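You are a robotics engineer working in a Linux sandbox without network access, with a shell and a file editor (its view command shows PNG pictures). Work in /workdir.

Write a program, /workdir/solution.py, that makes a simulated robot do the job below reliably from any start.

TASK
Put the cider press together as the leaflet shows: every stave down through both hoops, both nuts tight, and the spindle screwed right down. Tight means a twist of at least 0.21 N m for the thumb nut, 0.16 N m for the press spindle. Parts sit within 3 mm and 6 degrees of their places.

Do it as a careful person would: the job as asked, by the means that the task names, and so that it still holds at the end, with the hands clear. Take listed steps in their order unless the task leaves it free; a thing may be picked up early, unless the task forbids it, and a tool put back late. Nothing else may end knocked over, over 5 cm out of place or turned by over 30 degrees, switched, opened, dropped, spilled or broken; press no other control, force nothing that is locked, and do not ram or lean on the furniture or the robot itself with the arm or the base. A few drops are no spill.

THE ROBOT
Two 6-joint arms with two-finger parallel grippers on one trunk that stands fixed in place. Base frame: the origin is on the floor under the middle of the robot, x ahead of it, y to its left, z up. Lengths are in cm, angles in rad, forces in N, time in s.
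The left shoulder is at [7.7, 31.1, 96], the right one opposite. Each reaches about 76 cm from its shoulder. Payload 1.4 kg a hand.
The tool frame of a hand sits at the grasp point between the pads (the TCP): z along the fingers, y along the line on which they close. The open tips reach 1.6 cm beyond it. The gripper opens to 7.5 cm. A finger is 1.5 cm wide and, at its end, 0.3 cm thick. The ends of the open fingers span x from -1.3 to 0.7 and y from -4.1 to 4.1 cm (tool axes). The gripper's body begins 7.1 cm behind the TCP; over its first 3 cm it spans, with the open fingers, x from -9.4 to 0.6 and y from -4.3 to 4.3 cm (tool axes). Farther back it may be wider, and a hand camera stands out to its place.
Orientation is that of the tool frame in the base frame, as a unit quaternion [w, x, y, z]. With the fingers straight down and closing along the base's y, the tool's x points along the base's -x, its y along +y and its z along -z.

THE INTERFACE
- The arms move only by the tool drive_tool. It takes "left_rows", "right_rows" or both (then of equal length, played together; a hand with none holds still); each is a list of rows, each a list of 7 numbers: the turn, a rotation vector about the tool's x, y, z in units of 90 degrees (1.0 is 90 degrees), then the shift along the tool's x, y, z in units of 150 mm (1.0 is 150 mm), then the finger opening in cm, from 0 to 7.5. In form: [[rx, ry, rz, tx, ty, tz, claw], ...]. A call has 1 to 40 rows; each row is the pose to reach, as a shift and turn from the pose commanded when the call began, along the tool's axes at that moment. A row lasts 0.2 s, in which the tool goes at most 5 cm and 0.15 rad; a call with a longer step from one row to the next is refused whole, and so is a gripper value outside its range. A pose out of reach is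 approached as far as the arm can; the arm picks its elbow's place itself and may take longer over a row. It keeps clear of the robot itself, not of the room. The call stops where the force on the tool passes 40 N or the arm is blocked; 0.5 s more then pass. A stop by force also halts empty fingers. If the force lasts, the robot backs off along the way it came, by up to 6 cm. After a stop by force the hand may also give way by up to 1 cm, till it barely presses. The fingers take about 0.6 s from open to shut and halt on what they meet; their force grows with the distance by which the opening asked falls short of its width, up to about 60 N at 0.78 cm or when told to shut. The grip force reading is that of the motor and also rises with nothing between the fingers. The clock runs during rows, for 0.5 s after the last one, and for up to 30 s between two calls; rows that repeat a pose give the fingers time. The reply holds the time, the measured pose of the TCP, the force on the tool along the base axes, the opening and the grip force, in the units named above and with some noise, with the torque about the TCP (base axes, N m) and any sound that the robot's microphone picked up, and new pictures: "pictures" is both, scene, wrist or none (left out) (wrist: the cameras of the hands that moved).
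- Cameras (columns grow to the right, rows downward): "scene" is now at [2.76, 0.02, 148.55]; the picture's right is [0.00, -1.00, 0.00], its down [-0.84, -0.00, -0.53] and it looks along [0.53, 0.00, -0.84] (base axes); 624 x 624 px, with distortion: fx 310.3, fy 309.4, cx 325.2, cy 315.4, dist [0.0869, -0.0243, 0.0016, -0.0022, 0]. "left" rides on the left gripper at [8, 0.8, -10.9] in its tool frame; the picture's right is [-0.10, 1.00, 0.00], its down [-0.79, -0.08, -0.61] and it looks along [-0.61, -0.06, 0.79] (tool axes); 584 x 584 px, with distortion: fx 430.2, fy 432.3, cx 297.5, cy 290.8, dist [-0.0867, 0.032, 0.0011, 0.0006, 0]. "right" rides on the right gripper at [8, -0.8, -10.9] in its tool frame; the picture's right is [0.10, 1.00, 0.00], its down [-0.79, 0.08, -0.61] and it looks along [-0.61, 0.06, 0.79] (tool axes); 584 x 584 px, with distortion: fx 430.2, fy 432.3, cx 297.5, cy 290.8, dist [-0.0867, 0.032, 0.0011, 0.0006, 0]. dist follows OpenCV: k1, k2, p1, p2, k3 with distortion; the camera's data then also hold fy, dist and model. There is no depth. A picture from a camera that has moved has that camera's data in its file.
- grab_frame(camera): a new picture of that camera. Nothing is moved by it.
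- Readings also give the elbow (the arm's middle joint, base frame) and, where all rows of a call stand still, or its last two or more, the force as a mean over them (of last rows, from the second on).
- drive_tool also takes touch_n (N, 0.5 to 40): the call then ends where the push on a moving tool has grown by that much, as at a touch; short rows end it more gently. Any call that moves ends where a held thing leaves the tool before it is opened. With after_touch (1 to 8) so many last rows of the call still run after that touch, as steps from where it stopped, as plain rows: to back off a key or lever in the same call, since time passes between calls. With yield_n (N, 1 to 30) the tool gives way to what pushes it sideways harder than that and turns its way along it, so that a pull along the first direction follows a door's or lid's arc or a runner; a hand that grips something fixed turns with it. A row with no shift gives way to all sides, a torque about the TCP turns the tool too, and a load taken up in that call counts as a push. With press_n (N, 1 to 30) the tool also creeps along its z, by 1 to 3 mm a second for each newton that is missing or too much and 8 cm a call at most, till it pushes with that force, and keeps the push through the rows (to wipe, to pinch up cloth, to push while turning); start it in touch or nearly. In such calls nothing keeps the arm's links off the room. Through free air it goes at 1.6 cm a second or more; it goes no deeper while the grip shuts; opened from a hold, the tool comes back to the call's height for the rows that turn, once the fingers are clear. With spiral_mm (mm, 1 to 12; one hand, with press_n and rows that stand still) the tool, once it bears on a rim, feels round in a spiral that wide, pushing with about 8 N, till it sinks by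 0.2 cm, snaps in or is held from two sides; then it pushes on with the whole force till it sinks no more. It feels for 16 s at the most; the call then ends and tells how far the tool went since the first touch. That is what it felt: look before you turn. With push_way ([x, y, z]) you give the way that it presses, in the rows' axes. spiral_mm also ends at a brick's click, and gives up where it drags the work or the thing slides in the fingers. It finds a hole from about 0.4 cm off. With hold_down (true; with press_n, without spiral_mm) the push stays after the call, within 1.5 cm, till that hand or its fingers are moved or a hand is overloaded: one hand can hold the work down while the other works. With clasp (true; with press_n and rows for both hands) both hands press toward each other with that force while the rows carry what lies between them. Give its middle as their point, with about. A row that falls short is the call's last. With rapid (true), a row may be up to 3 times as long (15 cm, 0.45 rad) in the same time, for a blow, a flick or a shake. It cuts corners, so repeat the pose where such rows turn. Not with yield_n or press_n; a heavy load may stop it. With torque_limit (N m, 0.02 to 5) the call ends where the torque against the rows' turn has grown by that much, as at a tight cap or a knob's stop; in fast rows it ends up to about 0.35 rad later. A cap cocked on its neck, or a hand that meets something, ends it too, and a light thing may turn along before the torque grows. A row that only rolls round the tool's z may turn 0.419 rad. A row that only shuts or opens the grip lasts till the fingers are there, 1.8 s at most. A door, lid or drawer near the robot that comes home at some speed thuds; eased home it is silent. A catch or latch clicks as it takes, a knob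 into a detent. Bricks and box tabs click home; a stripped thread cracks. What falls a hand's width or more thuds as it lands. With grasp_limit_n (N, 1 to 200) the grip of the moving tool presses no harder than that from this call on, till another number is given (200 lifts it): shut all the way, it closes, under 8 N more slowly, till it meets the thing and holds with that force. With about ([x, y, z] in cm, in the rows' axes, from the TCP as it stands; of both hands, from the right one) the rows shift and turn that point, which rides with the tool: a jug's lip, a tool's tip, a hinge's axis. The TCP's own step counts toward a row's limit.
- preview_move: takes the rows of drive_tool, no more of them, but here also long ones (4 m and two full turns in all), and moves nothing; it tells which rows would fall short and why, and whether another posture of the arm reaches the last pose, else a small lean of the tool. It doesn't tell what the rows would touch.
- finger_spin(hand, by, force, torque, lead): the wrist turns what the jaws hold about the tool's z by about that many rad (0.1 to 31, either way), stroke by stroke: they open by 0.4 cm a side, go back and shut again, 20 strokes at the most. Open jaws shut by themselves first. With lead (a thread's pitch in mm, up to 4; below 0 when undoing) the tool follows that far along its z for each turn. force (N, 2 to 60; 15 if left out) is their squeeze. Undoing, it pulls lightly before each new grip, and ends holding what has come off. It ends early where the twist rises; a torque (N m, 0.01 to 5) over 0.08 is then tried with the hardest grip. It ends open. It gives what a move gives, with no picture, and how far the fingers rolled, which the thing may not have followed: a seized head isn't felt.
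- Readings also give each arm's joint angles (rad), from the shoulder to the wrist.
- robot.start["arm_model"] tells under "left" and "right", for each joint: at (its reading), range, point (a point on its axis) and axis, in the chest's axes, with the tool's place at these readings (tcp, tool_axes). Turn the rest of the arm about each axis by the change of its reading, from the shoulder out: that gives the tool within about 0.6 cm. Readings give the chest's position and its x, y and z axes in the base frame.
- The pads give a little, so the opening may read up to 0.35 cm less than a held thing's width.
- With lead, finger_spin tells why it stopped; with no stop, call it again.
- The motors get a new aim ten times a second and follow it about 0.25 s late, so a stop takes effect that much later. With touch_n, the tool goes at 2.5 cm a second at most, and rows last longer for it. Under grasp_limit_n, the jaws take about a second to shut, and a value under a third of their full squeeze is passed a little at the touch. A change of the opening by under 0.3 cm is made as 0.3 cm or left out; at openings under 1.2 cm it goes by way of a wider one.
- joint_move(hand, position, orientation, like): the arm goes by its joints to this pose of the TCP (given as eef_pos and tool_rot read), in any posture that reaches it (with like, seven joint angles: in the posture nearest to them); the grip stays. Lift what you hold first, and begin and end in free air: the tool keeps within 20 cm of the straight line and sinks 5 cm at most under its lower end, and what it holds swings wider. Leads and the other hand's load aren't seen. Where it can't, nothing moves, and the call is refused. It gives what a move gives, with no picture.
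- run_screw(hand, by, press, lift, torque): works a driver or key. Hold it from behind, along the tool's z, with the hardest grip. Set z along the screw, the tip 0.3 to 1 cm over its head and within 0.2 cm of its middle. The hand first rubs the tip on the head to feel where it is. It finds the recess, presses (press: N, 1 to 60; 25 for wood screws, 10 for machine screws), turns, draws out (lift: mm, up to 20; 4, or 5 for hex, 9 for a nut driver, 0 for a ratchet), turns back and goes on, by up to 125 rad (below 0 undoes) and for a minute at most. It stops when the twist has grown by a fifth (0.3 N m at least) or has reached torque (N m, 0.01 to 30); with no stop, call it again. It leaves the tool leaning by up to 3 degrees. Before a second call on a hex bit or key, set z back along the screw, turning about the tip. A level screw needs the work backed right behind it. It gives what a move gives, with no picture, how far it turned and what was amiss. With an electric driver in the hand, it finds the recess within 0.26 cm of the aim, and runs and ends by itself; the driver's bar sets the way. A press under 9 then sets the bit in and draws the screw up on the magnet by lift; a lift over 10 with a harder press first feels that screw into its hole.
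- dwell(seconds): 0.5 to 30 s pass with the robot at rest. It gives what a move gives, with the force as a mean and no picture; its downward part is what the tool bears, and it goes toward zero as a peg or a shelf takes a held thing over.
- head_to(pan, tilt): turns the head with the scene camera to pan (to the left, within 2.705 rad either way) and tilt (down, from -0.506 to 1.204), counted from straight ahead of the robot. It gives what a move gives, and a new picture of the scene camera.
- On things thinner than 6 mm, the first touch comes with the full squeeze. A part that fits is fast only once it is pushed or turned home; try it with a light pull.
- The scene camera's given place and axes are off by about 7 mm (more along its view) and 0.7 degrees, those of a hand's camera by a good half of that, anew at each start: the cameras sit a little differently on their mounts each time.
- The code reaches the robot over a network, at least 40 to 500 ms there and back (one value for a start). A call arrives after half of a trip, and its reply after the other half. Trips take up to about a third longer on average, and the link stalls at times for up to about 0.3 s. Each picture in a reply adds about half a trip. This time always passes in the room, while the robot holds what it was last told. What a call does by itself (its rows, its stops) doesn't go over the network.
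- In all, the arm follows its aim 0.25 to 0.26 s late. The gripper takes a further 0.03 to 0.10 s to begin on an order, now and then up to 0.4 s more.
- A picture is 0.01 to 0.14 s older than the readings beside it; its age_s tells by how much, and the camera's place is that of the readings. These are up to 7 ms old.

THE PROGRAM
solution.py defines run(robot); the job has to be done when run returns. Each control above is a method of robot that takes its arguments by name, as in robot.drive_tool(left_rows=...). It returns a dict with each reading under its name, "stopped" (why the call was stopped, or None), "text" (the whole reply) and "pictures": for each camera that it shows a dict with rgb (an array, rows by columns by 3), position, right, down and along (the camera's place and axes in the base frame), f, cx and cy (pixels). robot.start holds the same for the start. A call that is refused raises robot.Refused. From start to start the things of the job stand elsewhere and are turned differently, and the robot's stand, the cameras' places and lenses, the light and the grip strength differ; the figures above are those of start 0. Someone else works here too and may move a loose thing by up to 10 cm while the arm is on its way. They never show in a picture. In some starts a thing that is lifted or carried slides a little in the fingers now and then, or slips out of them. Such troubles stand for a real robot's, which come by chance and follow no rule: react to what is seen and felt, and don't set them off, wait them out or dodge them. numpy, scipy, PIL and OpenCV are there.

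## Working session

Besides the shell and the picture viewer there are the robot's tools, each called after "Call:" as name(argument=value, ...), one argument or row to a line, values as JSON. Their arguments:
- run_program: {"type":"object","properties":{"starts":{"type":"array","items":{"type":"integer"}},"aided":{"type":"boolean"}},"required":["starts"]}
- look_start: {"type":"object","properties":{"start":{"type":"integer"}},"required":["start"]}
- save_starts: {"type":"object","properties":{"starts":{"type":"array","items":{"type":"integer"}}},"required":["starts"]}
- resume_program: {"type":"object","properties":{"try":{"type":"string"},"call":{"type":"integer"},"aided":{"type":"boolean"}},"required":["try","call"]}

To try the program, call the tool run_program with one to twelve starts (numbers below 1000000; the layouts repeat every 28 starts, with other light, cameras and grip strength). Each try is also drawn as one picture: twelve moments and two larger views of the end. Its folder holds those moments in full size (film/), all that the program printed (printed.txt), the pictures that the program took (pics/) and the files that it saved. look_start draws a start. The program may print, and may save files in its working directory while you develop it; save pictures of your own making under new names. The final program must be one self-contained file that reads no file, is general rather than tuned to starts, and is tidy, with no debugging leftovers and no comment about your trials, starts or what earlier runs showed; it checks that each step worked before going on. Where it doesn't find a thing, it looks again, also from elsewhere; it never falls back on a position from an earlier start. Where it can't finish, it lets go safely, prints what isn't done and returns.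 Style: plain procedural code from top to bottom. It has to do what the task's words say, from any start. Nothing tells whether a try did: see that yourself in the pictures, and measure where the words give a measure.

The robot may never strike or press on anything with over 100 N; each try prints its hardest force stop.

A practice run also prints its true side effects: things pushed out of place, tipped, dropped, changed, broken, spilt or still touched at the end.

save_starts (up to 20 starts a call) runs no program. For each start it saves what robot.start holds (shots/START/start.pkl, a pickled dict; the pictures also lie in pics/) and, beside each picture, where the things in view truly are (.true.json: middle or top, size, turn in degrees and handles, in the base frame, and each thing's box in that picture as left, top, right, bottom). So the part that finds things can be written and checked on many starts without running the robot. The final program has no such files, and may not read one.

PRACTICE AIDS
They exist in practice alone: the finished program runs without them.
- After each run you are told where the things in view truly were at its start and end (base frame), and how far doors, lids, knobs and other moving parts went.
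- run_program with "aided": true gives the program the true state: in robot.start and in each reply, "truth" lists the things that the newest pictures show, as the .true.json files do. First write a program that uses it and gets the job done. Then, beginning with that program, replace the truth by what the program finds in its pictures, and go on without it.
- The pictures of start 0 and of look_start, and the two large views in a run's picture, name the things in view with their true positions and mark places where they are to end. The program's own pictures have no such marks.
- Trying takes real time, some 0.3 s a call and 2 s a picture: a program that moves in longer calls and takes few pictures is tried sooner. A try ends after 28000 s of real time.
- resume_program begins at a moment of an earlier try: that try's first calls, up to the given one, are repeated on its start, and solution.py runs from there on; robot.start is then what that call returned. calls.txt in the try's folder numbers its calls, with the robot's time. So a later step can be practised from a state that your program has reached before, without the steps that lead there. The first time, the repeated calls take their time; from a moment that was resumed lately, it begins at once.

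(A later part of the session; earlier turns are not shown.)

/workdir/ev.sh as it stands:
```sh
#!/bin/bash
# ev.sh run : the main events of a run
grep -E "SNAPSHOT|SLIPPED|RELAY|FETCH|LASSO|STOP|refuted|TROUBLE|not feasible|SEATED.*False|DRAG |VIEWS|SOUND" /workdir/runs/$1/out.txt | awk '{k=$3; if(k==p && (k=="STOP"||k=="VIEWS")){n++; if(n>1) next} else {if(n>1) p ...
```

Call:
run_program(
  starts=[151,154,144,142,168,171,174,176,178,181,183,184],
  aided=true,
)

```text
start 151: the program ran to its end; ended at 2045 s after 900 calls; force stops 0; side effects: none; picture: runs/033_start151/film.png
truly, at the start (base frame, cm): press pan middle [42.6, -40.3, 83.0], turned -57.0 degrees; hoop frame middle [29.6, -63.2, 77.1], turned -144.0 degrees; stave middle [59.5, -5.2, 79.1], turned -145.0 degrees; stave middle [55.7, -7.8, 79.1], turned -145.0 degrees; stave middle [51.9, -10.4, 79.1], turned -145.0 degrees; stave middle [48.2, -13.0, 79.1], turned -145.0 degrees; stave middle [44.4, -15.7, 79.1], turned -145.0 degrees; stave middle [62.5, -9.4, 79.1], turned -145.0 degrees; stave middle [58.7, -12.1, 79.1], turned -145.0 degrees; stave middle [54.9, -14.7, 79.1], turned -145.0 degrees; stave middle [51.1, -17.3, 79.1], turned -145.0 degrees; stave middle [47.4, -19.9, 79.1], turned -145.0 degrees; wooden plunger middle [21.0, -45.2, 79.2], turned 173.0 degrees; crossbeam middle [71.9, -15.0, 75.1], turned -133.0 degrees; spacer sleeve middle [4.8, -64.0, 76.8], turned -139.0 degrees; thumb nut middle [11.2, -54.9, 74.8], turned -23.0 degrees
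truly, at the end (base frame, cm): press pan middle [42.6, -40.3, 83.0], turned -57.0 degrees; hoop frame middle [43.8, -39.5, 80.1], turned -57.0 degrees; stave middle [43.5, -44.4, 81.5], turned 177.0 degrees; stave middle [39.2, -37.7, 81.5], turned -111.0 degrees; stave middle [46.9, -35.5, 81.5], turned 141.0 degrees; stave middle [48.5, -41.2, 81.5], turned -111.0 degrees; stave middle [46.6, -43.6, 81.5], turned -147.0 degrees; stave middle [40.7, -43.3, 81.5], turned 141.0 degrees; stave middle [48.6, -38.2, 81.5], turned 105.0 degrees; stave middle [39.0, -40.8, 81.5], turned 105.0 degrees; stave middle [44.0, -34.4, 81.5], turned 177.0 degrees; stave middle [41.1, -35.3, 81.5], turned -147.0 degrees; wooden plunger middle [43.8, -39.6, 82.2], turned -18.0 degrees; crossbeam middle [43.7, -39.6, 89.9], turned 123.0 degrees; spacer sleeve middle [39.1, -32.5, 86.0], turned -66.0 degrees; spacer sleeve middle [48.5, -46.7, 86.0], turned -61.0 degrees
The press is put together.

start 154: the program ran to its end; ended at 2336 s after 1006 calls; force stops 0; side effects: none; picture: runs/033_start154/film.png
truly, at the start (base frame, cm): press pan middle [58.9, -12.4, 83.0], turned 1.0 degrees; hoop frame middle [67.9, -52.5, 77.1], turned -97.0 degrees; stave middle [48.7, 21.9, 79.1], turned -93.0 degrees; stave middle [48.5, 17.3, 79.1], turned -93.0 degrees; stave middle [48.3, 12.7, 79.1], turned -93.0 degrees; stave middle [48.1, 8.1, 79.1], turned -93.0 degrees; stave middle [47.8, 3.6, 79.1], turned -93.0 degrees; stave middle [53.9, 21.7, 79.1], turned -93.0 degrees; stave middle [53.7, 17.1, 79.1], turned -93.0 degrees; stave middle [53.5, 12.5, 79.1], turned -93.0 degrees; stave middle [53.3, 7.9, 79.1], turned -93.0 degrees; stave middle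 [53.0, 3.3, 79.1], turned -93.0 degrees; wooden plunger middle [48.1, -33.8, 79.2], turned -15.0 degrees; crossbeam middle [68.9, 25.1, 75.1], turned 95.0 degrees; spacer sleeve middle [51.4, -46.5, 76.8], turned -1.0 degrees; spacer sleeve middle [64.3, -38.7, 76.8], turned 88.0 degrees
truly, at the end (base frame, cm): press pan middle [52.9, -14.4, 83.0], turned 89.0 degrees; hoop frame middle [51.6, -14.3, 80.1], turned -92.0 degrees; stave middle [48.6, -18.3, 81.5], turned 142.0 degrees; stave middle [56.4, -12.9, 81.5], turned -73.0 degrees; stave middle [51.5, -19.3, 81.5], turned 178.0 degrees; stave middle [54.6, -10.3, 81.5], turned -38.0 degrees; stave middle [56.3, -16.0, 81.5], turned -110.0 degrees; stave middle [48.8, -10.2, 81.5], turned -145.0 degrees; stave middle [51.7, -9.3, 81.5], turned -1.0 degrees; stave middle [54.4, -18.4, 81.5], turned -145.0 degrees; stave middle [46.8, -15.7, 81.5], turned -73.0 degrees; stave middle [46.9, -12.6, 81.5], turned -109.0 degrees; wooden plunger middle [51.5, -14.5, 82.2], turned 29.0 degrees; crossbeam middle [51.5, -14.4, 89.9], turned 89.0 degrees; spacer sleeve middle [51.3, -22.9, 86.0], turned -34.0 degrees; spacer sleeve middle [51.7, -5.9, 86.0], turned 162.0 degrees
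The press is put together.

start 144: the program ran to its end; ended at 1376 s after 666 calls; force stops 0; side effects: none; picture: runs/033_start144/film.png
truly, at the start (base frame, cm): press pan middle [64.9, -1.3, 83.0], turned -88.0 degrees; hoop frame middle [65.2, -25.3, 77.1], turned -102.0 degrees; stave middle [46.5, 34.9, 79.1], turned -87.0 degrees; stave middle [46.7, 30.3, 79.1], turned -87.0 degrees; stave middle [47.0, 25.7, 79.1], turned -87.0 degrees; stave middle [47.2, 21.1, 79.1], turned -87.0 degrees; stave middle [47.5, 16.5, 79.1], turned -87.0 degrees; stave middle [51.7, 35.2, 79.1], turned -87.0 degrees; stave middle [51.9, 30.6, 79.1], turned -87.0 degrees; stave middle [52.2, 26.0, 79.1], turned -87.0 degrees; stave middle [52.4, 21.4, 79.1], turned -87.0 degrees; stave middle [52.7, 16.8, 79.1], turned -87.0 degrees; wooden plunger middle [44.9, -11.3, 79.2], turned -39.0 degrees; crossbeam middle [72.4, 40.6, 75.1], turned -70.0 degrees; spacer sleeve middle [79.6, -13.2, 76.8], turned -77.0 degrees; spacer sleeve middle [42.3, -26.8, 76.8], turned 47.0 degrees
truly, at the end (base frame, cm): press pan middle [51.4, -1.5, 83.0], turned -90.0 degrees; hoop frame middle [52.9, -1.6, 80.1], turned -90.0 degrees; stave middle [57.6, 0.0, 81.5], turned -72.0 degrees; stave middle [50.0, 2.5, 81.5], turned -144.0 degrees; stave middle [52.8, -6.6, 81.5], turned 0.0 degrees; stave middle [55.8, -5.6, 81.5], turned -144.0 degrees; stave middle [55.9, 2.5, 81.5], turned -36.0 degrees; stave middle [57.6, -3.1, 81.5], turned -109.0 degrees; stave middle [48.2, 0.0, 81.5], turned -109.0 degrees; stave middle [49.9, -5.6, 81.5], turned -36.0 degrees; stave middle [52.9, 3.4, 81.5], turned -1.0 degrees; stave middle [48.2, -3.1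, 81.5], turned -72.0 degrees; wooden plunger middle [52.8, -1.6, 82.2], turned 66.0 degrees; crossbeam middle [72.4, 40.6, 75.1], turned -70.0 degrees; spacer sleeve middle [79.6, -13.2, 76.8], turned -77.0 degrees; spacer sleeve middle [53.0, 7.0, 86.0], turned 142.0 degrees
Trouble: I cannot reach to put in the sleeve
Trouble: I cannot reach to put in the sleeve
Trouble: I cannot reach to put in the sleeve
Trouble: I cannot reach to put in the sleeve
Trouble: I cannot reach to put in the sleeve
Not done: beam not in place, spindle not in place, sleeve not in place, nut not in place, nut not in place, spindle not tight, nut not tight, nut not tight

start 142: the program ran to its end; ended at 1934 s after 928 calls; force stops 0; side effects: none; picture: runs/033_start142/film.png
truly, at the start (base frame, cm): press pan middle [63.2, -1.1, 83.0], turned -100.0 degrees; hoop frame middle [70.1, -30.7, 77.1], turned 134.0 degrees; stave middle [43.4, 39.4, 79.1], turned -89.0 degrees; stave middle [43.5, 34.8, 79.1], turned -89.0 degrees; stave middle [43.6, 30.2, 79.1], turned -89.0 degrees; stave middle [43.7, 25.6, 79.1], turned -89.0 degrees; stave middle [43.9, 21.0, 79.1], turned -89.0 degrees; stave middle [48.6, 39.6, 79.1], turned -89.0 degrees; stave middle [48.7, 35.0, 79.1], turned -89.0 degrees; stave middle [48.8, 30.4, 79.1], turned -89.0 degrees; stave middle [48.9, 25.8, 79.1], turned -89.0 degrees; stave middle [49.0, 21.2, 79.1], turned -89.0 degrees; wooden plunger middle [44.6, -44.7, 79.2], turned 18.0 degrees; crossbeam middle [62.6, 26.2, 75.1], turned -78.0 degrees; spacer sleeve middle [54.6, -17.6, 76.8], turned -55.0 degrees; spacer sleeve middle [49.2, -13.7, 76.8], turned -81.0 degrees
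truly, at the end (base frame, cm): press pan middle [50.2, 1.8, 83.0], turned -80.0 degrees; hoop frame middle [51.6, 2.0, 80.1], turned 99.0 degrees; stave middle [56.5, 1.3, 81.5], turned -98.0 degrees; stave middle [53.9, 6.4, 81.5], turned 154.0 degrees; stave middle [55.2, -1.5, 81.5], turned -134.0 degrees; stave middle [52.4, -2.9, 81.5], turned -170.0 degrees; stave middle [46.7, 2.7, 81.5], turned -98.0 degrees; stave middle [50.8, 6.9, 81.5], turned -170.0 degrees; stave middle [48.0, 5.5, 81.5], turned -134.0 degrees; stave middle [49.4, -2.4, 81.5], turned -26.0 degrees; stave middle [47.2, -0.3, 81.5], turned -63.0 degrees; stave middle [56.0, 4.3, 81.5], turned -63.0 degrees; wooden plunger middle [51.5, 1.9, 82.2], turned 132.0 degrees; crossbeam middle [51.6, 2.0, 89.9], turned -80.0 degrees; spacer sleeve middle [53.0, -6.3, 86.0], turned 44.0 degrees; spacer sleeve middle [50.1, 10.4, 86.0], turned -55.0 degrees
Trouble: the nut does not show where it should
Trouble: the nut does not show where it should
Trouble: the nut does not show where it should
The press is put together.

start 168: the program ran to its end; ended at 1152 s after 449 calls; force stops 0; side effects: none; picture: runs/033_start168/film.png
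truly, at the start (base frame, cm): press pan middle [66.3, -6.1, 83.0], turned -86.0 degrees; hoop frame middle [70.4, -37.1, 77.1], turned 87.0 degrees; stave middle [47.2, 31.9, 79.1], turned -83.0 degrees; stave middle [47.7, 27.3, 79.1], turned -83.0 degrees; stave middle [48.3, 22.7, 79.1], turned -83.0 degrees; stave middle [48.8, 18.2, 79.1], turned -83.0 degrees; stave middle [49.3, 13.6, 79.1], turned -83.0 degrees; stave middle [52.3, 32.5, 79.1], turned -83.0 degrees; stave middle [52.9, 27.9, 79.1], turned -83.0 degrees; stave middle [53.4, 23.4, 79.1], turned -83.0 degrees; stave middle [54.0, 18.8, 79.1], turned -83.0 degrees; stave middle [54.5, 14.2, 79.1], turned -83.0 degrees; wooden plunger middle [44.4, -12.8, 79.2], turned -105.0 degrees; crossbeam middle [72.3, 31.3, 75.1], turned -80.0 degrees; spacer sleeve middle [62.3, -24.0, 76.8], turned -54.0 degrees; spacer sleeve middle [49.2, -51.3, 76.8], turned 119.0 degrees
truly, at the end (base frame, cm): press pan middle [52.0, -3.5, 83.0], turned -79.0 degrees; hoop frame middle [53.4, -3.2, 80.1], turned 101.0 degrees; stave middle [47.2, 31.9, 79.1], turned -83.0 degrees; stave middle [47.7, 27.3, 79.1], turned -83.0 degrees; stave middle [48.3, 22.7, 79.1], turned -83.0 degrees; stave middle [48.8, 18.2, 79.1], turned -83.0 degrees; stave middle [49.3, 13.6, 79.1], turned -83.0 degrees; stave middle [52.3, 32.5, 79.1], turned -83.0 degrees; stave middle [52.9, 27.9, 79.1], turned -83.0 degrees; stave middle [53.4, 23.4, 79.1], turned -83.0 degrees; stave middle [54.0, 18.8, 79.1], turned -83.0 degrees; stave middle [54.5, 14.2, 79.1], turned -83.0 degrees; wooden plunger middle [58.7, 39.1, 79.2], turned -51.0 degrees; crossbeam middle [72.3, 31.3, 75.1], turned -80.0 degrees; spacer sleeve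 middle [62.3, -24.0, 76.8], turned -54.0 degrees; spacer sleeve middle [49.2, -51.3, 76.8], turned 119.0 degrees
Trouble: I cannot find the stave
Trouble: I cannot find the stave
Trouble: I cannot find the stave
Trouble: I cannot find the stave
Trouble: I cannot find the stave
Not done: stave not in place, stave not in place, stave not in place, stave not in place, stave not in place, stave not in place, stave not in place, stave not in place, stave not in place, stave not in place, beam not in place, plunger not in place, spindle not in place, sleeve not in place, sleeve not in place, nut not in place, nut not in place, spindle not tight, nut not tight, nut not tight

start 171: the program ran to its end; ended at 1660 s after 859 calls; force stops 0; side effects: none; picture: runs/033_start171/film.png
truly, at the start (base frame, cm): press pan middle [55.1, 0.4, 83.0], turned -173.0 degrees; hoop frame middle [63.2, -27.6, 77.1], turned 93.0 degrees; stave middle [39.7, 44.1, 79.1], turned -95.0 degrees; stave middle [39.3, 39.5, 79.1], turned -95.0 degrees; stave middle [38.9, 34.9, 79.1], turned -95.0 degrees; stave middle [38.5, 30.4, 79.1], turned -95.0 degrees; stave middle [38.0, 25.8, 79.1], turned -95.0 degrees; stave middle [44.9, 43.6, 79.1], turned -95.0 degrees; stave middle [44.5, 39.0, 79.1], turned -95.0 degrees; stave middle [44.1, 34.5, 79.1], turned -95.0 degrees; stave middle [43.6, 29.9, 79.1], turned -95.0 degrees; stave middle [43.2, 25.3, 79.1], turned -95.0 degrees; wooden plunger middle [41.0, -32.1, 79.2], turned 77.0 degrees; crossbeam middle [53.0, 23.1, 75.1], turned -79.0 degrees; spacer sleeve middle [53.2, -33.4, 76.8], turned -95.0 degrees; spacer sleeve middle [33.6, -22.9, 76.8], turned 154.0 degrees
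truly, at the end (base frame, cm): press pan middle [45.4, 2.6, 83.0], turned 176.0 degrees; hoop frame middle [45.4, 1.2, 80.1], turned 176.0 degrees; stave middle [46.6, -3.6, 81.5], turned -166.0 degrees; stave middle [50.4, 0.8, 81.5], turned 86.0 degrees; stave middle [49.2, -2.0, 81.5], turned -130.0 degrees; stave middle [40.4, 1.5, 81.5], turned -94.0 degrees; stave middle [41.5, 4.4, 81.5], turned -130.0 degrees; stave middle [47.3, 5.8, 81.5], turned 158.0 degrees; stave middle [43.5, -3.4, 81.5], turned 158.0 degrees; stave middle [49.6, 3.8, 81.5], turned 122.0 degrees; stave middle [44.1, 6.0, 81.5], turned -166.0 degrees; stave middle [41.1, -1.4, 81.5], turned 122.0 degrees; wooden plunger middle [45.3, 1.1, 82.2], turned 73.0 degrees; crossbeam middle [45.3, 1.1, 89.9], turned -4.0 degrees; spacer sleeve middle [53.8, 0.5, 86.0], turned -82.0 degrees; spacer sleeve middle [36.9, 1.7, 86.0], turned 132.0 degrees
Looking again: the spindle has slipped out
The press is put together.

start 174: the program ran to its end; ended at 2086 s after 831 calls; force stops 0; side effects: none; picture: runs/033_start174/film.png
truly, at the start (base frame, cm): press pan middle [64.1, -8.5, 83.0], turned -91.0 degrees; hoop frame middle [71.1, -36.7, 77.1], turned 94.0 degrees; stave middle [45.1, 33.7, 79.1], turned -87.0 degrees; stave middle [45.3, 29.1, 79.1], turned -87.0 degrees; stave middle [45.5, 24.5, 79.1], turned -87.0 degrees; stave middle [45.8, 19.9, 79.1], turned -87.0 degrees; stave middle [46.0, 15.3, 79.1], turned -87.0 degrees; stave middle [50.3, 33.9, 79.1], turned -87.0 degrees; stave middle [50.5, 29.3, 79.1], turned -87.0 degrees; stave middle [50.7, 24.7, 79.1], turned -87.0 degrees; stave middle [51.0, 20.1, 79.1], turned -87.0 degrees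; stave middle [51.2, 15.5, 79.1], turned -87.0 degrees; wooden plunger middle [44.5, -14.7, 79.2], turned 79.0 degrees; crossbeam middle [71.1, 23.9, 75.1], turned 20.0 degrees; spacer sleeve middle [59.6, -42.0, 76.8], turned 83.0 degrees; thumb nut middle [53.6, -24.5, 74.8], turned 26.0 degrees
truly, at the end (base frame, cm): press pan middle [50.5, -3.4, 83.0], turned -79.0 degrees; hoop frame middle [51.9, -3.1, 80.1], turned 100.0 degrees; stave middle [55.6, -6.5, 81.5], turned -134.0 degrees; stave middle [54.1, 1.5, 81.5], turned -25.0 degrees; stave middle [52.8, -7.9, 81.5], turned -170.0 degrees; stave middle [56.3, -0.6, 81.5], turned -61.0 degrees; stave middle [47.5, -5.4, 81.5], turned 119.0 degrees; stave middle [49.8, -7.6, 81.5], turned -26.0 degrees; stave middle [47.0, -2.4, 81.5], turned -97.0 degrees; stave middle [51.0, 1.8, 81.5], turned 10.0 degrees; stave middle [48.3, 0.3, 81.5], turned -134.0 degrees; wooden plunger middle [51.9, -3.1, 82.2], turned -60.0 degrees; crossbeam middle [51.8, -3.1, 89.9], turned -79.0 degrees; spacer sleeve middle [53.5, -11.5, 86.0], turned -142.0 degrees; spacer sleeve middle [50.3, 5.3, 86.0], turned 125.0 degrees; thumb nut middle [53.5, -11.5, 91.4], turned -17.0 degrees
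The press is put together.

start 176: the program ran to its end; ended at 2172 s after 861 calls; force stops 0; side effects: none; picture: runs/033_start176/film.png
truly, at the start (base frame, cm): press pan middle [68.6, 1.2, 83.0], turned 83.0 degrees; hoop frame middle [57.9, -22.2, 77.1], turned -175.0 degrees; stave middle [47.3, 41.5, 79.1], turned -86.0 degrees; stave middle [47.6, 36.9, 79.1], turned -86.0 degrees; stave middle [48.0, 32.3, 79.1], turned -86.0 degrees; stave middle [48.3, 27.8, 79.1], turned -86.0 degrees; stave middle [48.6, 23.2, 79.1], turned -86.0 degrees; stave middle [52.5, 41.9, 79.1], turned -86.0 degrees; stave middle [52.8, 37.3, 79.1], turned -86.0 degrees; stave middle [53.1, 32.7, 79.1], turned -86.0 degrees; stave middle [53.5, 28.1, 79.1], turned -86.0 degrees; stave middle [53.8, 23.5, 79.1], turned -86.0 degrees; wooden plunger middle [49.8, 13.3, 79.2], turned -74.0 degrees; crossbeam middle [68.3, 36.9, 75.1], turned -17.0 degrees; spacer sleeve middle [40.5, -28.5, 76.8], turned 95.0 degrees; thumb nut middle [50.0, -36.5, 74.8], turned 65.0 degrees
truly, at the end (base frame, cm): press pan middle [48.1, 2.3, 83.0], turned 95.0 degrees; hoop frame middle [46.8, 2.1, 80.1], turned -85.0 degrees; stave middle [51.6, 1.0, 81.5], turned -103.0 degrees; stave middle [46.4, 7.1, 81.5], turned -175.0 degrees; stave middle [50.0, -1.6, 81.5], turned -139.0 degrees; stave middle [41.9, 3.3, 81.5], turned -103.0 degrees; stave middle [47.2, -2.8, 81.5], turned 5.0 degrees; stave middle [44.2, -2.2, 81.5], turned 149.0 degrees; stave middle [42.2, 0.2, 81.5], turned 113.0 degrees; stave middle [43.5, 5.9, 81.5], turned -138.0 degrees; stave middle [49.4, 6.4, 81.5], turned -31.0 degrees; stave middle [51.4, 4.1, 81.5], turned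 -67.0 degrees; wooden plunger middle [46.6, 2.2, 82.2], turned -144.0 degrees; crossbeam middle [46.7, 2.2, 89.9], turned -85.0 degrees; spacer sleeve middle [47.4, -6.3, 86.0], turned 159.0 degrees; spacer sleeve middle [46.1, 10.6, 86.0], turned 155.0 degrees
The press is put together.

start 178: the program ran to its end; ended at 2365 s after 1117 calls; force stops 0; side effects: none; picture: runs/033_start178/film.png
truly, at the start (base frame, cm): press pan middle [67.7, -13.7, 83.0], turned -86.0 degrees; hoop frame middle [69.3, -46.2, 77.1], turned 9.0 degrees; stave middle [48.2, 29.7, 79.1], turned -93.0 degrees; stave middle [47.9, 25.1, 79.1], turned -93.0 degrees; stave middle [47.7, 20.5, 79.1], turned -93.0 degrees; stave middle [47.4, 15.9, 79.1], turned -93.0 degrees; stave middle [47.1, 11.3, 79.1], turned -93.0 degrees; stave middle [53.4, 29.4, 79.1], turned -93.0 degrees; stave middle [53.1, 24.8, 79.1], turned -93.0 degrees; stave middle [52.9, 20.2, 79.1], turned -93.0 degrees; stave middle [52.6, 15.6, 79.1], turned -93.0 degrees; stave middle [52.3, 11.0, 79.1], turned -93.0 degrees; wooden plunger middle [48.0, -0.9, 79.2], turned 145.0 degrees; crossbeam middle [73.6, 25.6, 75.1], turned -127.0 degrees; spacer sleeve middle [55.1, -48.1, 76.8], turned 22.0 degrees; spacer sleeve middle [47.4, -13.0, 76.8], turned -175.0 degrees
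truly, at the end (base frame, cm): press pan middle [52.0, -6.1, 83.0], turned -91.0 degrees; hoop frame middle [53.5, -6.1, 80.1], turned 89.0 degrees; stave middle [48.7, -7.6, 81.5], turned 107.0 degrees; stave middle [50.6, -2.0, 81.5], turned -145.0 degrees; stave middle [58.3, -4.6, 81.5], turned 107.0 degrees; stave middle [53.4, -11.1, 81.5], turned 180.0 degrees; stave middle [56.5, -2.1, 81.5], turned -37.0 degrees; stave middle [48.7, -4.5, 81.5], turned -109.0 degrees; stave middle [58.2, -7.7, 81.5], turned -109.0 degrees; stave middle [56.4, -10.2, 81.5], turned -145.0 degrees; stave middle [50.5, -10.1, 81.5], turned -37.0 degrees; stave middle [53.6, -1.1, 81.5], turned -1.0 degrees; wooden plunger middle [53.4, -6.2, 82.2], turned -154.0 degrees; crossbeam middle [53.4, -6.1, 89.9], turned -91.0 degrees; spacer sleeve middle [53.6, 2.4, 86.0], turned -22.0 degrees; spacer sleeve middle [53.3, -14.7, 86.0], turned -158.0 degrees
The press is put together.

start 181: the program ran to its end; ended at 1896 s after 874 calls; force stops 0; side effects: none; picture: runs/033_start181/film.png
truly, at the start (base frame, cm): press pan middle [55.3, 1.5, 83.0], turned 179.0 degrees; hoop frame middle [66.6, -38.8, 77.1], turned -43.0 degrees; stave middle [38.0, 41.2, 79.1], turned -89.0 degrees; stave middle [38.0, 36.6, 79.1], turned -89.0 degrees; stave middle [38.1, 32.0, 79.1], turned -89.0 degrees; stave middle [38.2, 27.4, 79.1], turned -89.0 degrees; stave middle [38.2, 22.8, 79.1], turned -89.0 degrees; stave middle [43.2, 41.3, 79.1], turned -89.0 degrees; stave middle [43.2, 36.7, 79.1], turned -89.0 degrees; stave middle [43.3, 32.1, 79.1], turned -89.0 degrees; stave middle [43.4, 27.5, 79.1], turned -89.0 degrees; stave middle [43.4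, 22.9, 79.1], turned -89.0 degrees; wooden plunger middle [35.7, -12.3, 79.2], turned 8.0 degrees; crossbeam middle [59.4, 32.6, 75.1], turned 168.0 degrees; spacer sleeve middle [61.8, -17.3, 76.8], turned -39.0 degrees; spacer sleeve middle [42.1, -39.6, 76.8], turned 5.0 degrees
truly, at the end (base frame, cm): press pan middle [44.8, 6.3, 83.0], turned 179.0 degrees; hoop frame middle [44.8, 5.0, 80.1], turned -1.0 degrees; stave middle [46.2, 0.2, 81.5], turned -163.0 degrees; stave middle [40.8, 8.0, 81.5], turned -127.0 degrees; stave middle [48.8, 1.9, 81.5], turned -127.0 degrees; stave middle [46.5, 9.7, 81.5], turned 161.0 degrees; stave middle [49.8, 4.8, 81.5], turned -91.0 degrees; stave middle [40.7, 2.1, 81.5], turned 125.0 degrees; stave middle [43.4, 9.7, 81.5], turned -163.0 degrees; stave middle [48.9, 7.8, 81.5], turned 125.0 degrees; stave middle [39.8, 5.1, 81.5], turned -91.0 degrees; stave middle [43.2, 0.3, 81.5], turned -19.0 degrees; wooden plunger middle [44.7, 5.0, 82.2], turned -9.0 degrees; crossbeam middle [44.8, 4.9, 89.9], turned 179.0 degrees; spacer sleeve middle [53.3, 4.7, 86.0], turned -99.0 degrees; spacer sleeve middle [36.3, 5.1, 86.0], turned 123.0 degrees
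The press is put together.

start 183: the program ran to its end; ended at 1105 s after 611 calls; force stops 0; side effects: none; picture: runs/033_start183/film.png
truly, at the start (base frame, cm): press pan middle [57.7, -4.6, 83.0], turned -13.0 degrees; hoop frame middle [67.8, -28.5, 77.1], turned -90.0 degrees; stave middle [43.9, 30.7, 79.1], turned -79.0 degrees; stave middle [44.8, 26.2, 79.1], turned -79.0 degrees; stave middle [45.7, 21.6, 79.1], turned -79.0 degrees; stave middle [46.5, 17.1, 79.1], turned -79.0 degrees; stave middle [47.4, 12.6, 79.1], turned -79.0 degrees; stave middle [49.0, 31.7, 79.1], turned -79.0 degrees; stave middle [49.9, 27.2, 79.1], turned -79.0 degrees; stave middle [50.8, 22.7, 79.1], turned -79.0 degrees; stave middle [51.6, 18.1, 79.1], turned -79.0 degrees; stave middle [52.5, 13.6, 79.1], turned -79.0 degrees; wooden plunger middle [47.7, -28.5, 79.2], turned -97.0 degrees; crossbeam middle [70.3, 25.4, 75.1], turned -6.0 degrees; spacer sleeve middle [44.7, -47.6, 76.8], turned -54.0 degrees; spacer sleeve middle [46.0, -38.9, 76.8], turned -86.0 degrees
truly, at the end (base frame, cm): press pan middle [54.9, -3.5, 83.0], turned -12.0 degrees; hoop frame middle [55.2, -2.1, 80.1], turned -12.0 degrees; stave middle [58.6, -5.8, 81.5], turned -137.0 degrees; stave middle [50.3, -1.1, 81.5], turned -101.0 degrees; stave middle [55.8, -7.1, 81.5], turned -173.0 degrees; stave middle [50.7, -4.1, 81.5], turned -65.0 degrees; stave middle [54.7, 2.9, 81.5], turned 7.0 degrees; stave middle [60.1, -3.1, 81.5], turned 78.0 degrees; stave middle [59.8, 0.0, 81.5], turned -65.0 degrees; stave middle [51.8, 1.6, 81.5], turned -137.0 degrees; stave middle [57.6, 2.3, 81.5], turned -30.0 degrees; stave middle [52.8, -6.4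, 81.5], turned -29.0 degrees; wooden plunger middle [55.1, -2.1, 82.2], turned -3.0 degrees; crossbeam middle [55.1, -2.0, 89.9], turned -12.0 degrees; spacer sleeve middle [46.9, -0.4, 86.0], turned -82.0 degrees; thumb nut middle [46.8, -0.4, 92.0], turned -177.0 degrees
Trouble: the nut does not show where it should
Trouble: the nut does not show where it should
Trouble: the nut does not show where it should
Trouble: the nut does not show where it should
Trouble: the nut does not show where it should
Not done: spindle not in place, nut not in place, spindle not tight, nut not tight, nut not tight

start 184: the program ran to its end; ended at 2845 s after 1133 calls; force stops 0; side effects: cp spindle on the floor; picture: runs/033_start184/film.png
truly, at the start (base frame, cm): press pan middle [50.2, -0.7, 83.0], turned -74.0 degrees; hoop frame middle [63.6, -28.0, 77.1], turned -56.0 degrees; stave middle [47.3, 36.8, 79.1], turned -86.0 degrees; stave middle [47.6, 32.3, 79.1], turned -86.0 degrees; stave middle [47.9, 27.7, 79.1], turned -86.0 degrees; stave middle [48.2, 23.1, 79.1], turned -86.0 degrees; stave middle [48.4, 18.5, 79.1], turned -86.0 degrees; stave middle [52.5, 37.2, 79.1], turned -86.0 degrees; stave middle [52.8, 32.6, 79.1], turned -86.0 degrees; stave middle [53.1, 28.0, 79.1], turned -86.0 degrees; stave middle [53.4, 23.4, 79.1], turned -86.0 degrees; stave middle [53.6, 18.8, 79.1], turned -86.0 degrees; wooden plunger middle [44.0, -20.9, 79.2], turned 79.0 degrees; crossbeam middle [75.1, 32.9, 75.1], turned 42.0 degrees; spacer sleeve middle [45.9, -49.5, 76.8], turned 123.0 degrees; spacer sleeve middle [40.0, -32.2, 76.8], turned -2.0 degrees
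truly, at the end (base frame, cm): press pan middle [45.8, 0.2, 83.0], turned -95.0 degrees; hoop frame middle [47.2, 0.1, 80.1], turned -95.0 degrees; stave middle [49.8, -4.1, 81.5], turned -149.0 degrees; stave middle [50.5, 3.9, 81.5], turned 139.0 degrees; stave middle [51.9, -1.8, 81.5], turned -113.0 degrees; stave middle [46.8, -4.8, 81.5], turned -5.0 degrees; stave middle [52.0, 1.3, 81.5], turned -77.0 degrees; stave middle [44.0, -3.7, 81.5], turned 139.0 degrees; stave middle [42.6, 2.0, 81.5], turned -113.0 degrees; stave middle [42.3, -1.0, 81.5], turned -77.0 degrees; stave middle [47.6, 5.1, 81.5], turned 176.0 degrees; stave middle [44.6, 4.4, 81.5], turned 31.0 degrees; wooden plunger middle [47.1, 0.1, 82.2], turned 135.0 degrees; crossbeam middle [47.1, 0.1, 89.9], turned -95.0 degrees; spacer sleeve middle [47.9, 8.6, 86.0], turned -136.0 degrees; spacer sleeve middle [46.4, -8.4, 86.0], turned 53.0 degrees
Looking again: the spindle has slipped out
Trouble: I cannot find the spindle
Trouble: I cannot find the spindle
Trouble: I cannot find the spindle
Trouble: I cannot find the spindle
Trouble: I cannot find the spindle
Not done: spindle not in place, spindle not tight
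```

```bash
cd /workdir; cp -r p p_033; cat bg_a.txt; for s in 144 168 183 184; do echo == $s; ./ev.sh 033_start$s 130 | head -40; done
```

```text
0 5 OK    t=1145 calls=425 pics=244 cpu=70 awk 6.9 drags 3 relays [plunger, beam] minworth 0.50 drops [1.8, 1.8, 1.2] strokes [150, 140, 150, 120] fell [stave, sleeve] 

1 5 OK    t=1118 calls=428 pics=232 cpu=79 awk 9.6 drags 0 relays [sleeve, stave, beam, beam] minworth 0.40 drops [1.8, 1.8, 1.8] strokes [60, 150, 60, 100] moved [beam] 

2 5 OK    t=1204 calls=443 pics=245 cpu=71 awk 5.4 drags 5 relays [beam] minworth 0.56 drops [1.2, 1.2, 1.2, 1.2] strokes [130, 150, 130, 120] fell [stave] 

3 5 OK    t=1100 calls=384 pics=224 cpu=47 awk 0.0 drags 1 relays [spindle] minworth 0.13 drops [1.2] strokes [200, 120, 200, 150] moved [sleeve] 

4 5 OK    t=1202 calls=439 pics=247 cpu=100 awk 6.3 drags 3 lasso 5 relays [plunger, beam, spindle] minworth 0.44 drops [1.2, 1.8, 1.2] strokes [150, 150, 150, 120] moved [hoop] 

5 5 OK    t=1165 calls=403 pics=237 cpu=82 awk 0.0 drags 2 relays [plunger, stave, stave] minworth 0.26 drops [1.8, 1.8] strokes [200, 200, 200, 160] moved [stave] fell [stave, stave] 

6 5 OK    t=1120 calls=411 pics=236 cpu=74 awk 6.8 drags 3 relays [plunger, spindle] minworth 0.59 drops [1.2, 1.2] strokes [140, 160, 140, 120] moved [hoop] 

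7 5 OK    t=1160 calls=428 pics=235 cpu=91 awk 6.9 drags 2 relays [spindle, nut] minworth 0.40 drops [1.2] strokes [70, 200, 70, 130] moved [hoop] 

8 5 OK    t=1164 calls=421 pics=244 cpu=78 awk 3.4 drags 3 relays [plunger, spindle, spindle, spindle] minworth -0.12 drops [1.2] strokes [200, 120, 200, 140] moved [spindle] fell [stave, spindle] 

9 5 OK    t=1141 calls=415 pics=240 cpu=119 awk 4.6 drags 2 relays [beam, plunger, sleeve, hoop] minworth 0.59 drops [1.2] strokes [150, 160, 150, 130] moved [hoop] 

10 5 OK    t=1250 calls=444 pics=247 cpu=142 awk 8.3 drags 3 relays [plunger, spindle, sleeve, nut, beam] minworth 0.48 drops [0.6, 1.8, 1.8, 1.2] strokes [200, 140, 200, 150] 

11 5 OK    t=1096 calls=361 pics=210 cpu=54 awk 6.3 drags 0 relays [spindle, spindle] minworth 0.36 drops [1.2] strokes [200, 200, 200, 200] moved [spindle] fell [stave, stave] 

12 5 OK    t=1075 calls=378 pics=230 cpu=43 awk 4.5 drags 0 relays [stave, stave] minworth -0.28 drops [] strokes [140, 200, 140, 190] fell [stave, stave] 

13 5 OK    t=1125 calls=396 pics=232 cpu=63 awk 0.1 drags 1 relays [plunger, spindle] minworth 0.37 drops [] strokes [200, 120, 200, 150] moved [spindle] fell [spindle] 

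14 5 OK    t=1306 calls=472 pics=262 cpu=143 awk 14.7 drags 5 lasso 1 relays [plunger, sleeve, spindle, beam] minworth 0.47 drops [1.8, 1.8, 1.2, 0.6] strokes [200, 140, 200, 150] fell [hoop, sleeve] 

15 5 OK    t=1046 calls=407 pics=226 cpu=41 awk 10.6 drags 1 relays [] minworth 0.22 drops [1.8, 0.6, 0.6] strokes [60, 150, 60, 120] 

16 5 OK    t=1242 calls=445 pics=249 cpu=109 awk 0.0 drags 7 relays [plunger, beam] minworth 0.47 drops [1.8] strokes [200, 200, 200, 160] moved [hoop] 

17 5 OK    t=1045 calls=397 pics=227 cpu=41 awk 13.2 drags 1 relays [beam] minworth -0.16 drops [1.8, 0.6, 1.8, 1.8, 0.6, 1.2, 1.2] strokes [70, 200, 80, 130] moved [hoop] 

18 5 OK    t=1079 calls=409 pics=227 cpu=34 awk 11.1 drags 0 relays [stave] minworth 0.30 drops [0.6, 1.2, 1.8, 1.8] strokes [160, 60, 160, 110] moved [hoop] 

19 5 OK    t=1156 calls=392 pics=230 cpu=59 awk 1.3 drags 2 relays [plunger] minworth 0.49 drops [0.6] strokes [200, 200, 200, 150] moved [beam] fell [plunger] 

20 5 OK    t=1049 calls=371 pics=223 cpu=47 awk 0.3 drags 1 relays [hoop] minworth 0.17 drops [1.2, 0.6] strokes [140, 200, 150, 150] 

21 5 OK    t=1197 calls=420 pics=239 cpu=89 awk 8.4 drags 3 relays [sleeve, beam] minworth 0.49 drops [1.8, 1.2, 1.2] strokes [150, 200, 150, 140] moved [sleeve] fell [stave] 

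22 5 OK    t=1063 calls=364 pics=220 cpu=45 awk 0.9 drags 0 relays [plunger] minworth 0.48 drops [1.8] strokes [200, 140, 200, 150] fell [plunger] 

23 5 OK    t=1054 calls=363 pics=222 cpu=49 awk 0.0 drags 1 relays [beam] minworth 0.48 drops [] strokes [200, 200, 200, 150] 

24 5 OK    t=1172 calls=408 pics=234 cpu=90 awk 6.7 drags 2 relays [sleeve, beam] minworth 0.45 drops [1.8, 0.6] strokes [200, 150, 200, 160] fell [stave] 

25 5 OK    t=1113 calls=408 pics=234 cpu=82 awk 5.4 drags 2 relays [sleeve, beam] minworth 0.44 drops [1.2, 1.2, 1.8] strokes [100, 150, 100, 130] 

26 5 OK    t=1154 calls=410 pics=234 cpu=162 awk 6.3 drags 1 relays [sleeve, beam, beam, nut, nut] minworth -0.09 drops [] strokes [110, 200, 110, 140] moved [beam] fell [nut] 

27 5 OK    t=1046 calls=361 pics=219 cpu=45 awk 0.1 drags 1 relays [] minworth 0.06 drops [0.6] strokes [200, 160, 200, 150] 

== 144
[45 72] SNAPSHOT survey call 45 real 131 cpu 18
[45 72] LASSO sleeve None
[45 72] LASSO sleeve None
[45 72] LASSO sleeve None
[45 72] LASSO sleeve None
[45 72] RELAY plunger right 0.92 [44.71 -10.99 73.99] [48.94 -38.77 74.00]
[58 123] DRAG 8.50 [-5.80 1.55 0.00] (right 0.02)
[76 174]   VIEWS 1 pan (left right) (((61.30 -1.40 83.00) 0))
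[76 174] DRAG -8.50 [-12.00 0.00 0.00] (left 0.02)
[94 222]   VIEWS 2 pan (right left) (((54.70 -0.30 83.00) 0))
[94 222] DRAG 8.50 [-6.00 0.00 0.00] (right 0.02)
[112 270]   VIEWS 3 pan (right left) (((51.40 -1.50 83.00) 0))
[112 270] LASSO sleeve (right 0.24)
[132 333]   VIEWS 4 sleeve (right right) (((79.60 -13.20 76.80) 0) ((42.30 -26.80 76.80) 0))
[132 333] LASSO sleeve None
[132 333] LASSO sleeve None
[132 333] LASSO sleeve None
[132 333] SNAPSHOT pan call 132 real 757 cpu 137
[161 394] SNAPSHOT hoop call 161 real 845 cpu 141
[427 802] SNAPSHOT stave call 427 real 1522 cpu 180
[456 854] SNAPSHOT plunger call 456 real 1605 cpu 184
[484 907]   VIEWS 5 sleeve (right right) (((79.60 -13.20 76.80) 0) ((53.00 7.00 86.00) 0))
[488 916]   VIEWS 6 sleeve (right right) (((79.60 -13.20 76.80) 0) ((53.00 7.00 86.00) 0))
   ... 7 more
[516 986] TROUBLE Traceback (most recent call last):
[518 998] SNAPSHOT pan call 518 real 1848 cpu 239
[518 998] SNAPSHOT hoop call 518 real 1848 cpu 239
[518 998] SNAPSHOT stave call 518 real 1849 cpu 240
[518 998] SNAPSHOT plunger call 518 real 1849 cpu 240
[522 1009]   VIEWS 14 sleeve (right right) (((79.60 -13.20 76.80) 0) ((53.00 7.00 86.00) 0))
[526 1019]   VIEWS 15 sleeve (right right) (((79.60 -13.20 76.80) 0) ((53.00 7.00 86.00) 0))
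   ... 7 more
[554 1086] TROUBLE Traceback (most recent call last):
[555 1093] SNAPSHOT pan call 555 real 2015 cpu 291
[555 1093] SNAPSHOT hoop call 555 real 2015 cpu 291
[555 1093] SNAPSHOT stave call 555 real 2016 cpu 291
[555 1093] SNAPSHOT plunger call 555 real 2016 cpu 291
[559 1104]   VIEWS 23 sleeve (right right) (((79.60 -13.20 76.80) 0) ((53.00 7.00 86.00) 0))
[563 1114]   VIEWS 24 sleeve (right right) (((79.60 -13.20 76.80) 0) ((53.00 7.00 86.00) 0))
   ... 7 more
== 168
[41 63] SNAPSHOT survey call 41 real 127 cpu 14
[41 63] RELAY plunger left 0.92 [45.13 -12.54 73.99] [59.76 39.52 74.00]
[54 108] DRAG 8.50 [-12.00 0.00 0.00] (right 0.02)
[70 146]   VIEWS 1 pan (right left) (((59.70 -7.60 83.00) 0))
[70 146] DRAG -8.50 [-10.39 6.00 0.00] (right 0.02)
[89 201]   VIEWS 2 pan (left right) (((53.70 -4.70 83.00) 0))
[89 201] DRAG -8.50 [-2.60 1.50 0.00] (left 0.02)
[107 247]   VIEWS 3 pan (left right) (((52.00 -3.50 83.00) 0))
[107 247] SNAPSHOT pan call 107 real 615 cpu 94
[135 322] SNAPSHOT hoop call 135 real 683 cpu 98
[141 337]   VIEWS 4 stave (left left) ()
[145 348]   VIEWS 5 stave (left left) ()
   ... 26 more
[197 484] TROUBLE Traceback (most recent call last):
[203 501]   VIEWS 32 stave (left left) ()
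[209 527]   VIEWS 33 stave (right left) ()
   ... 26 more
[259 657] TROUBLE Traceback (most recent call last):
[265 674]   VIEWS 60 stave (left left) ()
[269 683]   VIEWS 61 stave (left left) ()
   ... 26 more
[319 815] TROUBLE Traceback (most recent call last):
[325 832]   VIEWS 88 stave (left left) ()
[329 842]   VIEWS 89 stave (left left) ()
   ... 27 more
[383 984] TROUBLE Traceback (most recent call last):
[389 998]   VIEWS 117 stave (right right) ()
[393 1006]   VIEWS 118 stave (right right) ()
   ... 27 more
[447 1143] TROUBLE Traceback (most recent call last):
[449 1152] SNAPSHOT end call 449 real 1934 cpu 384
== 183
[41 64] SNAPSHOT survey call 41 real 139 cpu 15
[41 64] DRAG -8.50 [-3.00 0.00 0.00] (left 0.02)
[58 114]   VIEWS 1 pan (left right) (((54.90 -3.50 83.00) 0))
[58 114] SNAPSHOT pan call 58 real 312 cpu 42
[86 167] SNAPSHOT hoop call 86 real 396 cpu 45
[135 243]   VIEWS 2 stave (left left) ()
[329 540] RELAY stave left 0.23 [47.56 32.32 74.54] [46.17 -18.41 74.00]
[367 623] SNAPSHOT stave call 367 real 1171 cpu 105
[396 674] SNAPSHOT plunger call 396 real 1254 cpu 109
[445 752] SNAPSHOT sleeve call 445 real 1382 cpu 116
[474 798] SNAPSHOT beam call 474 real 1478 cpu 119
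[525 874] SNAPSHOT nut call 525 real 1611 cpu 126
[535 890] TROUBLE Traceback (most recent call last):
[542 914]   VIEWS 3 nut (left right) ()
[542 914] SNAPSHOT pan call 542 real 1660 cpu 132
[542 914] SNAPSHOT hoop call 542 real 1660 cpu 132
[542 914] SNAPSHOT stave call 542 real 1662 cpu 133
[542 914] SNAPSHOT plunger call 542 real 1662 cpu 133
[542 914] SNAPSHOT sleeve call 542 real 1662 cpu 133
[542 914] SNAPSHOT beam call 542 real 1662 cpu 133
[542 914] SNAPSHOT nut call 542 real 1662 cpu 133
[552 934] TROUBLE Traceback (most recent call last):
[558 954]   VIEWS 4 nut (right left) ()
[558 954] SNAPSHOT pan call 558 real 1710 cpu 139
[558 954] SNAPSHOT hoop call 558 real 1710 cpu 139
[558 954] SNAPSHOT stave call 558 real 1712 cpu 140
[558 954] SNAPSHOT plunger call 558 real 1712 cpu 140
[558 954] SNAPSHOT sleeve call 558 real 1712 cpu 140
[558 954] SNAPSHOT beam call 558 real 1712 cpu 140
[558 954] SNAPSHOT nut call 558 real 1712 cpu 140
[569 980] TROUBLE Traceback (most recent call last):
[575 1000]   VIEWS 5 nut (right left) ()
[575 1000] SNAPSHOT pan call 575 real 1764 cpu 146
[575 1000] SNAPSHOT hoop call 575 real 1764 cpu 146
[575 1000] SNAPSHOT stave call 575 real 1765 cpu 147
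[575 1000] SNAPSHOT plunger call 575 real 1765 cpu 147
[575 1000] SNAPSHOT sleeve call 575 real 1765 cpu 147
[575 1000] SNAPSHOT beam call 575 real 1765 cpu 147
[575 1000] SNAPSHOT nut call 575 real 1765 cpu 147
[593 1053] TROUBLE Traceback (most recent call last):
== 184
[43 82] SNAPSHOT survey call 43 real 131 cpu 15
[43 82] DRAG 8.50 [-5.80 1.55 0.00] (left 0.02)
[61 149]   VIEWS 1 pan (right left) (((45.80 0.20 83.00) 0))
[61 149] SNAPSHOT pan call 61 real 327 cpu 44
[90 218] SNAPSHOT hoop call 90 real 434 cpu 48
[345 722] SNAPSHOT stave call 345 real 1174 cpu 87
[374 785] SNAPSHOT plunger call 374 real 1264 cpu 92
[423 883] SNAPSHOT sleeve call 423 real 1412 cpu 99
[423 883] RELAY beam left 0.37 [74.63 32.92 74.00] [57.71 46.64 74.00]
[465 968] SNAPSHOT beam call 465 real 1564 cpu 106
[512 1056] SNAPSHOT nut call 512 real 1716 cpu 113
[708 1573] SNAPSHOT tight call 708 real 2958 cpu 127
[781 1718]   VIEWS 2 spindle (right left) ()
[795 1757]   VIEWS 3 spindle (left left) ()
   ... 3 more
[814 1822] SOUND {'heard': 'thud, thud'}
[814 1824] STOP (right) stopped in row 6 (right hand): the held thing left the tool; the commanded pose is now the measured one ((
[814 1824] SLIPPED spindle [45.71 19.94 74.43] 10.86 0.00
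[819 1840]   VIEWS 7 spindle (right left) ()
[823 1852]   VIEWS 8 spindle (left left) ()
   ... 27 more
[875 2005] TROUBLE Traceback (most recent call last):
[882 2035]   VIEWS 36 spindle (right left) ()
[888 2063]   VIEWS 37 spindle (right left) ()
   ... 27 more
[941 2240] TROUBLE Traceback (most recent call last):
[948 2270]   VIEWS 65 spindle (right left) ()
[952 2282]   VIEWS 66 spindle (left left) ()
   ... 27 more
[1004 2439] TROUBLE Traceback (most recent call last):
[1011 2467]   VIEWS 94 spindle (right left) ()
[1015 2478]   VIEWS 95 spindle (left left) ()
   ... 27 more
[1067 2638] TROUBLE Traceback (most recent call last):
[1074 2667]   VIEWS 123 spindle (right left) ()
[1079 2684]   VIEWS 124 spindle (left right) ()
   ... 27 more
[1131 2836] TROUBLE Traceback (most recent call last):
[1133 2845] SNAPSHOT end call 1133 real 4500 cpu 467
```

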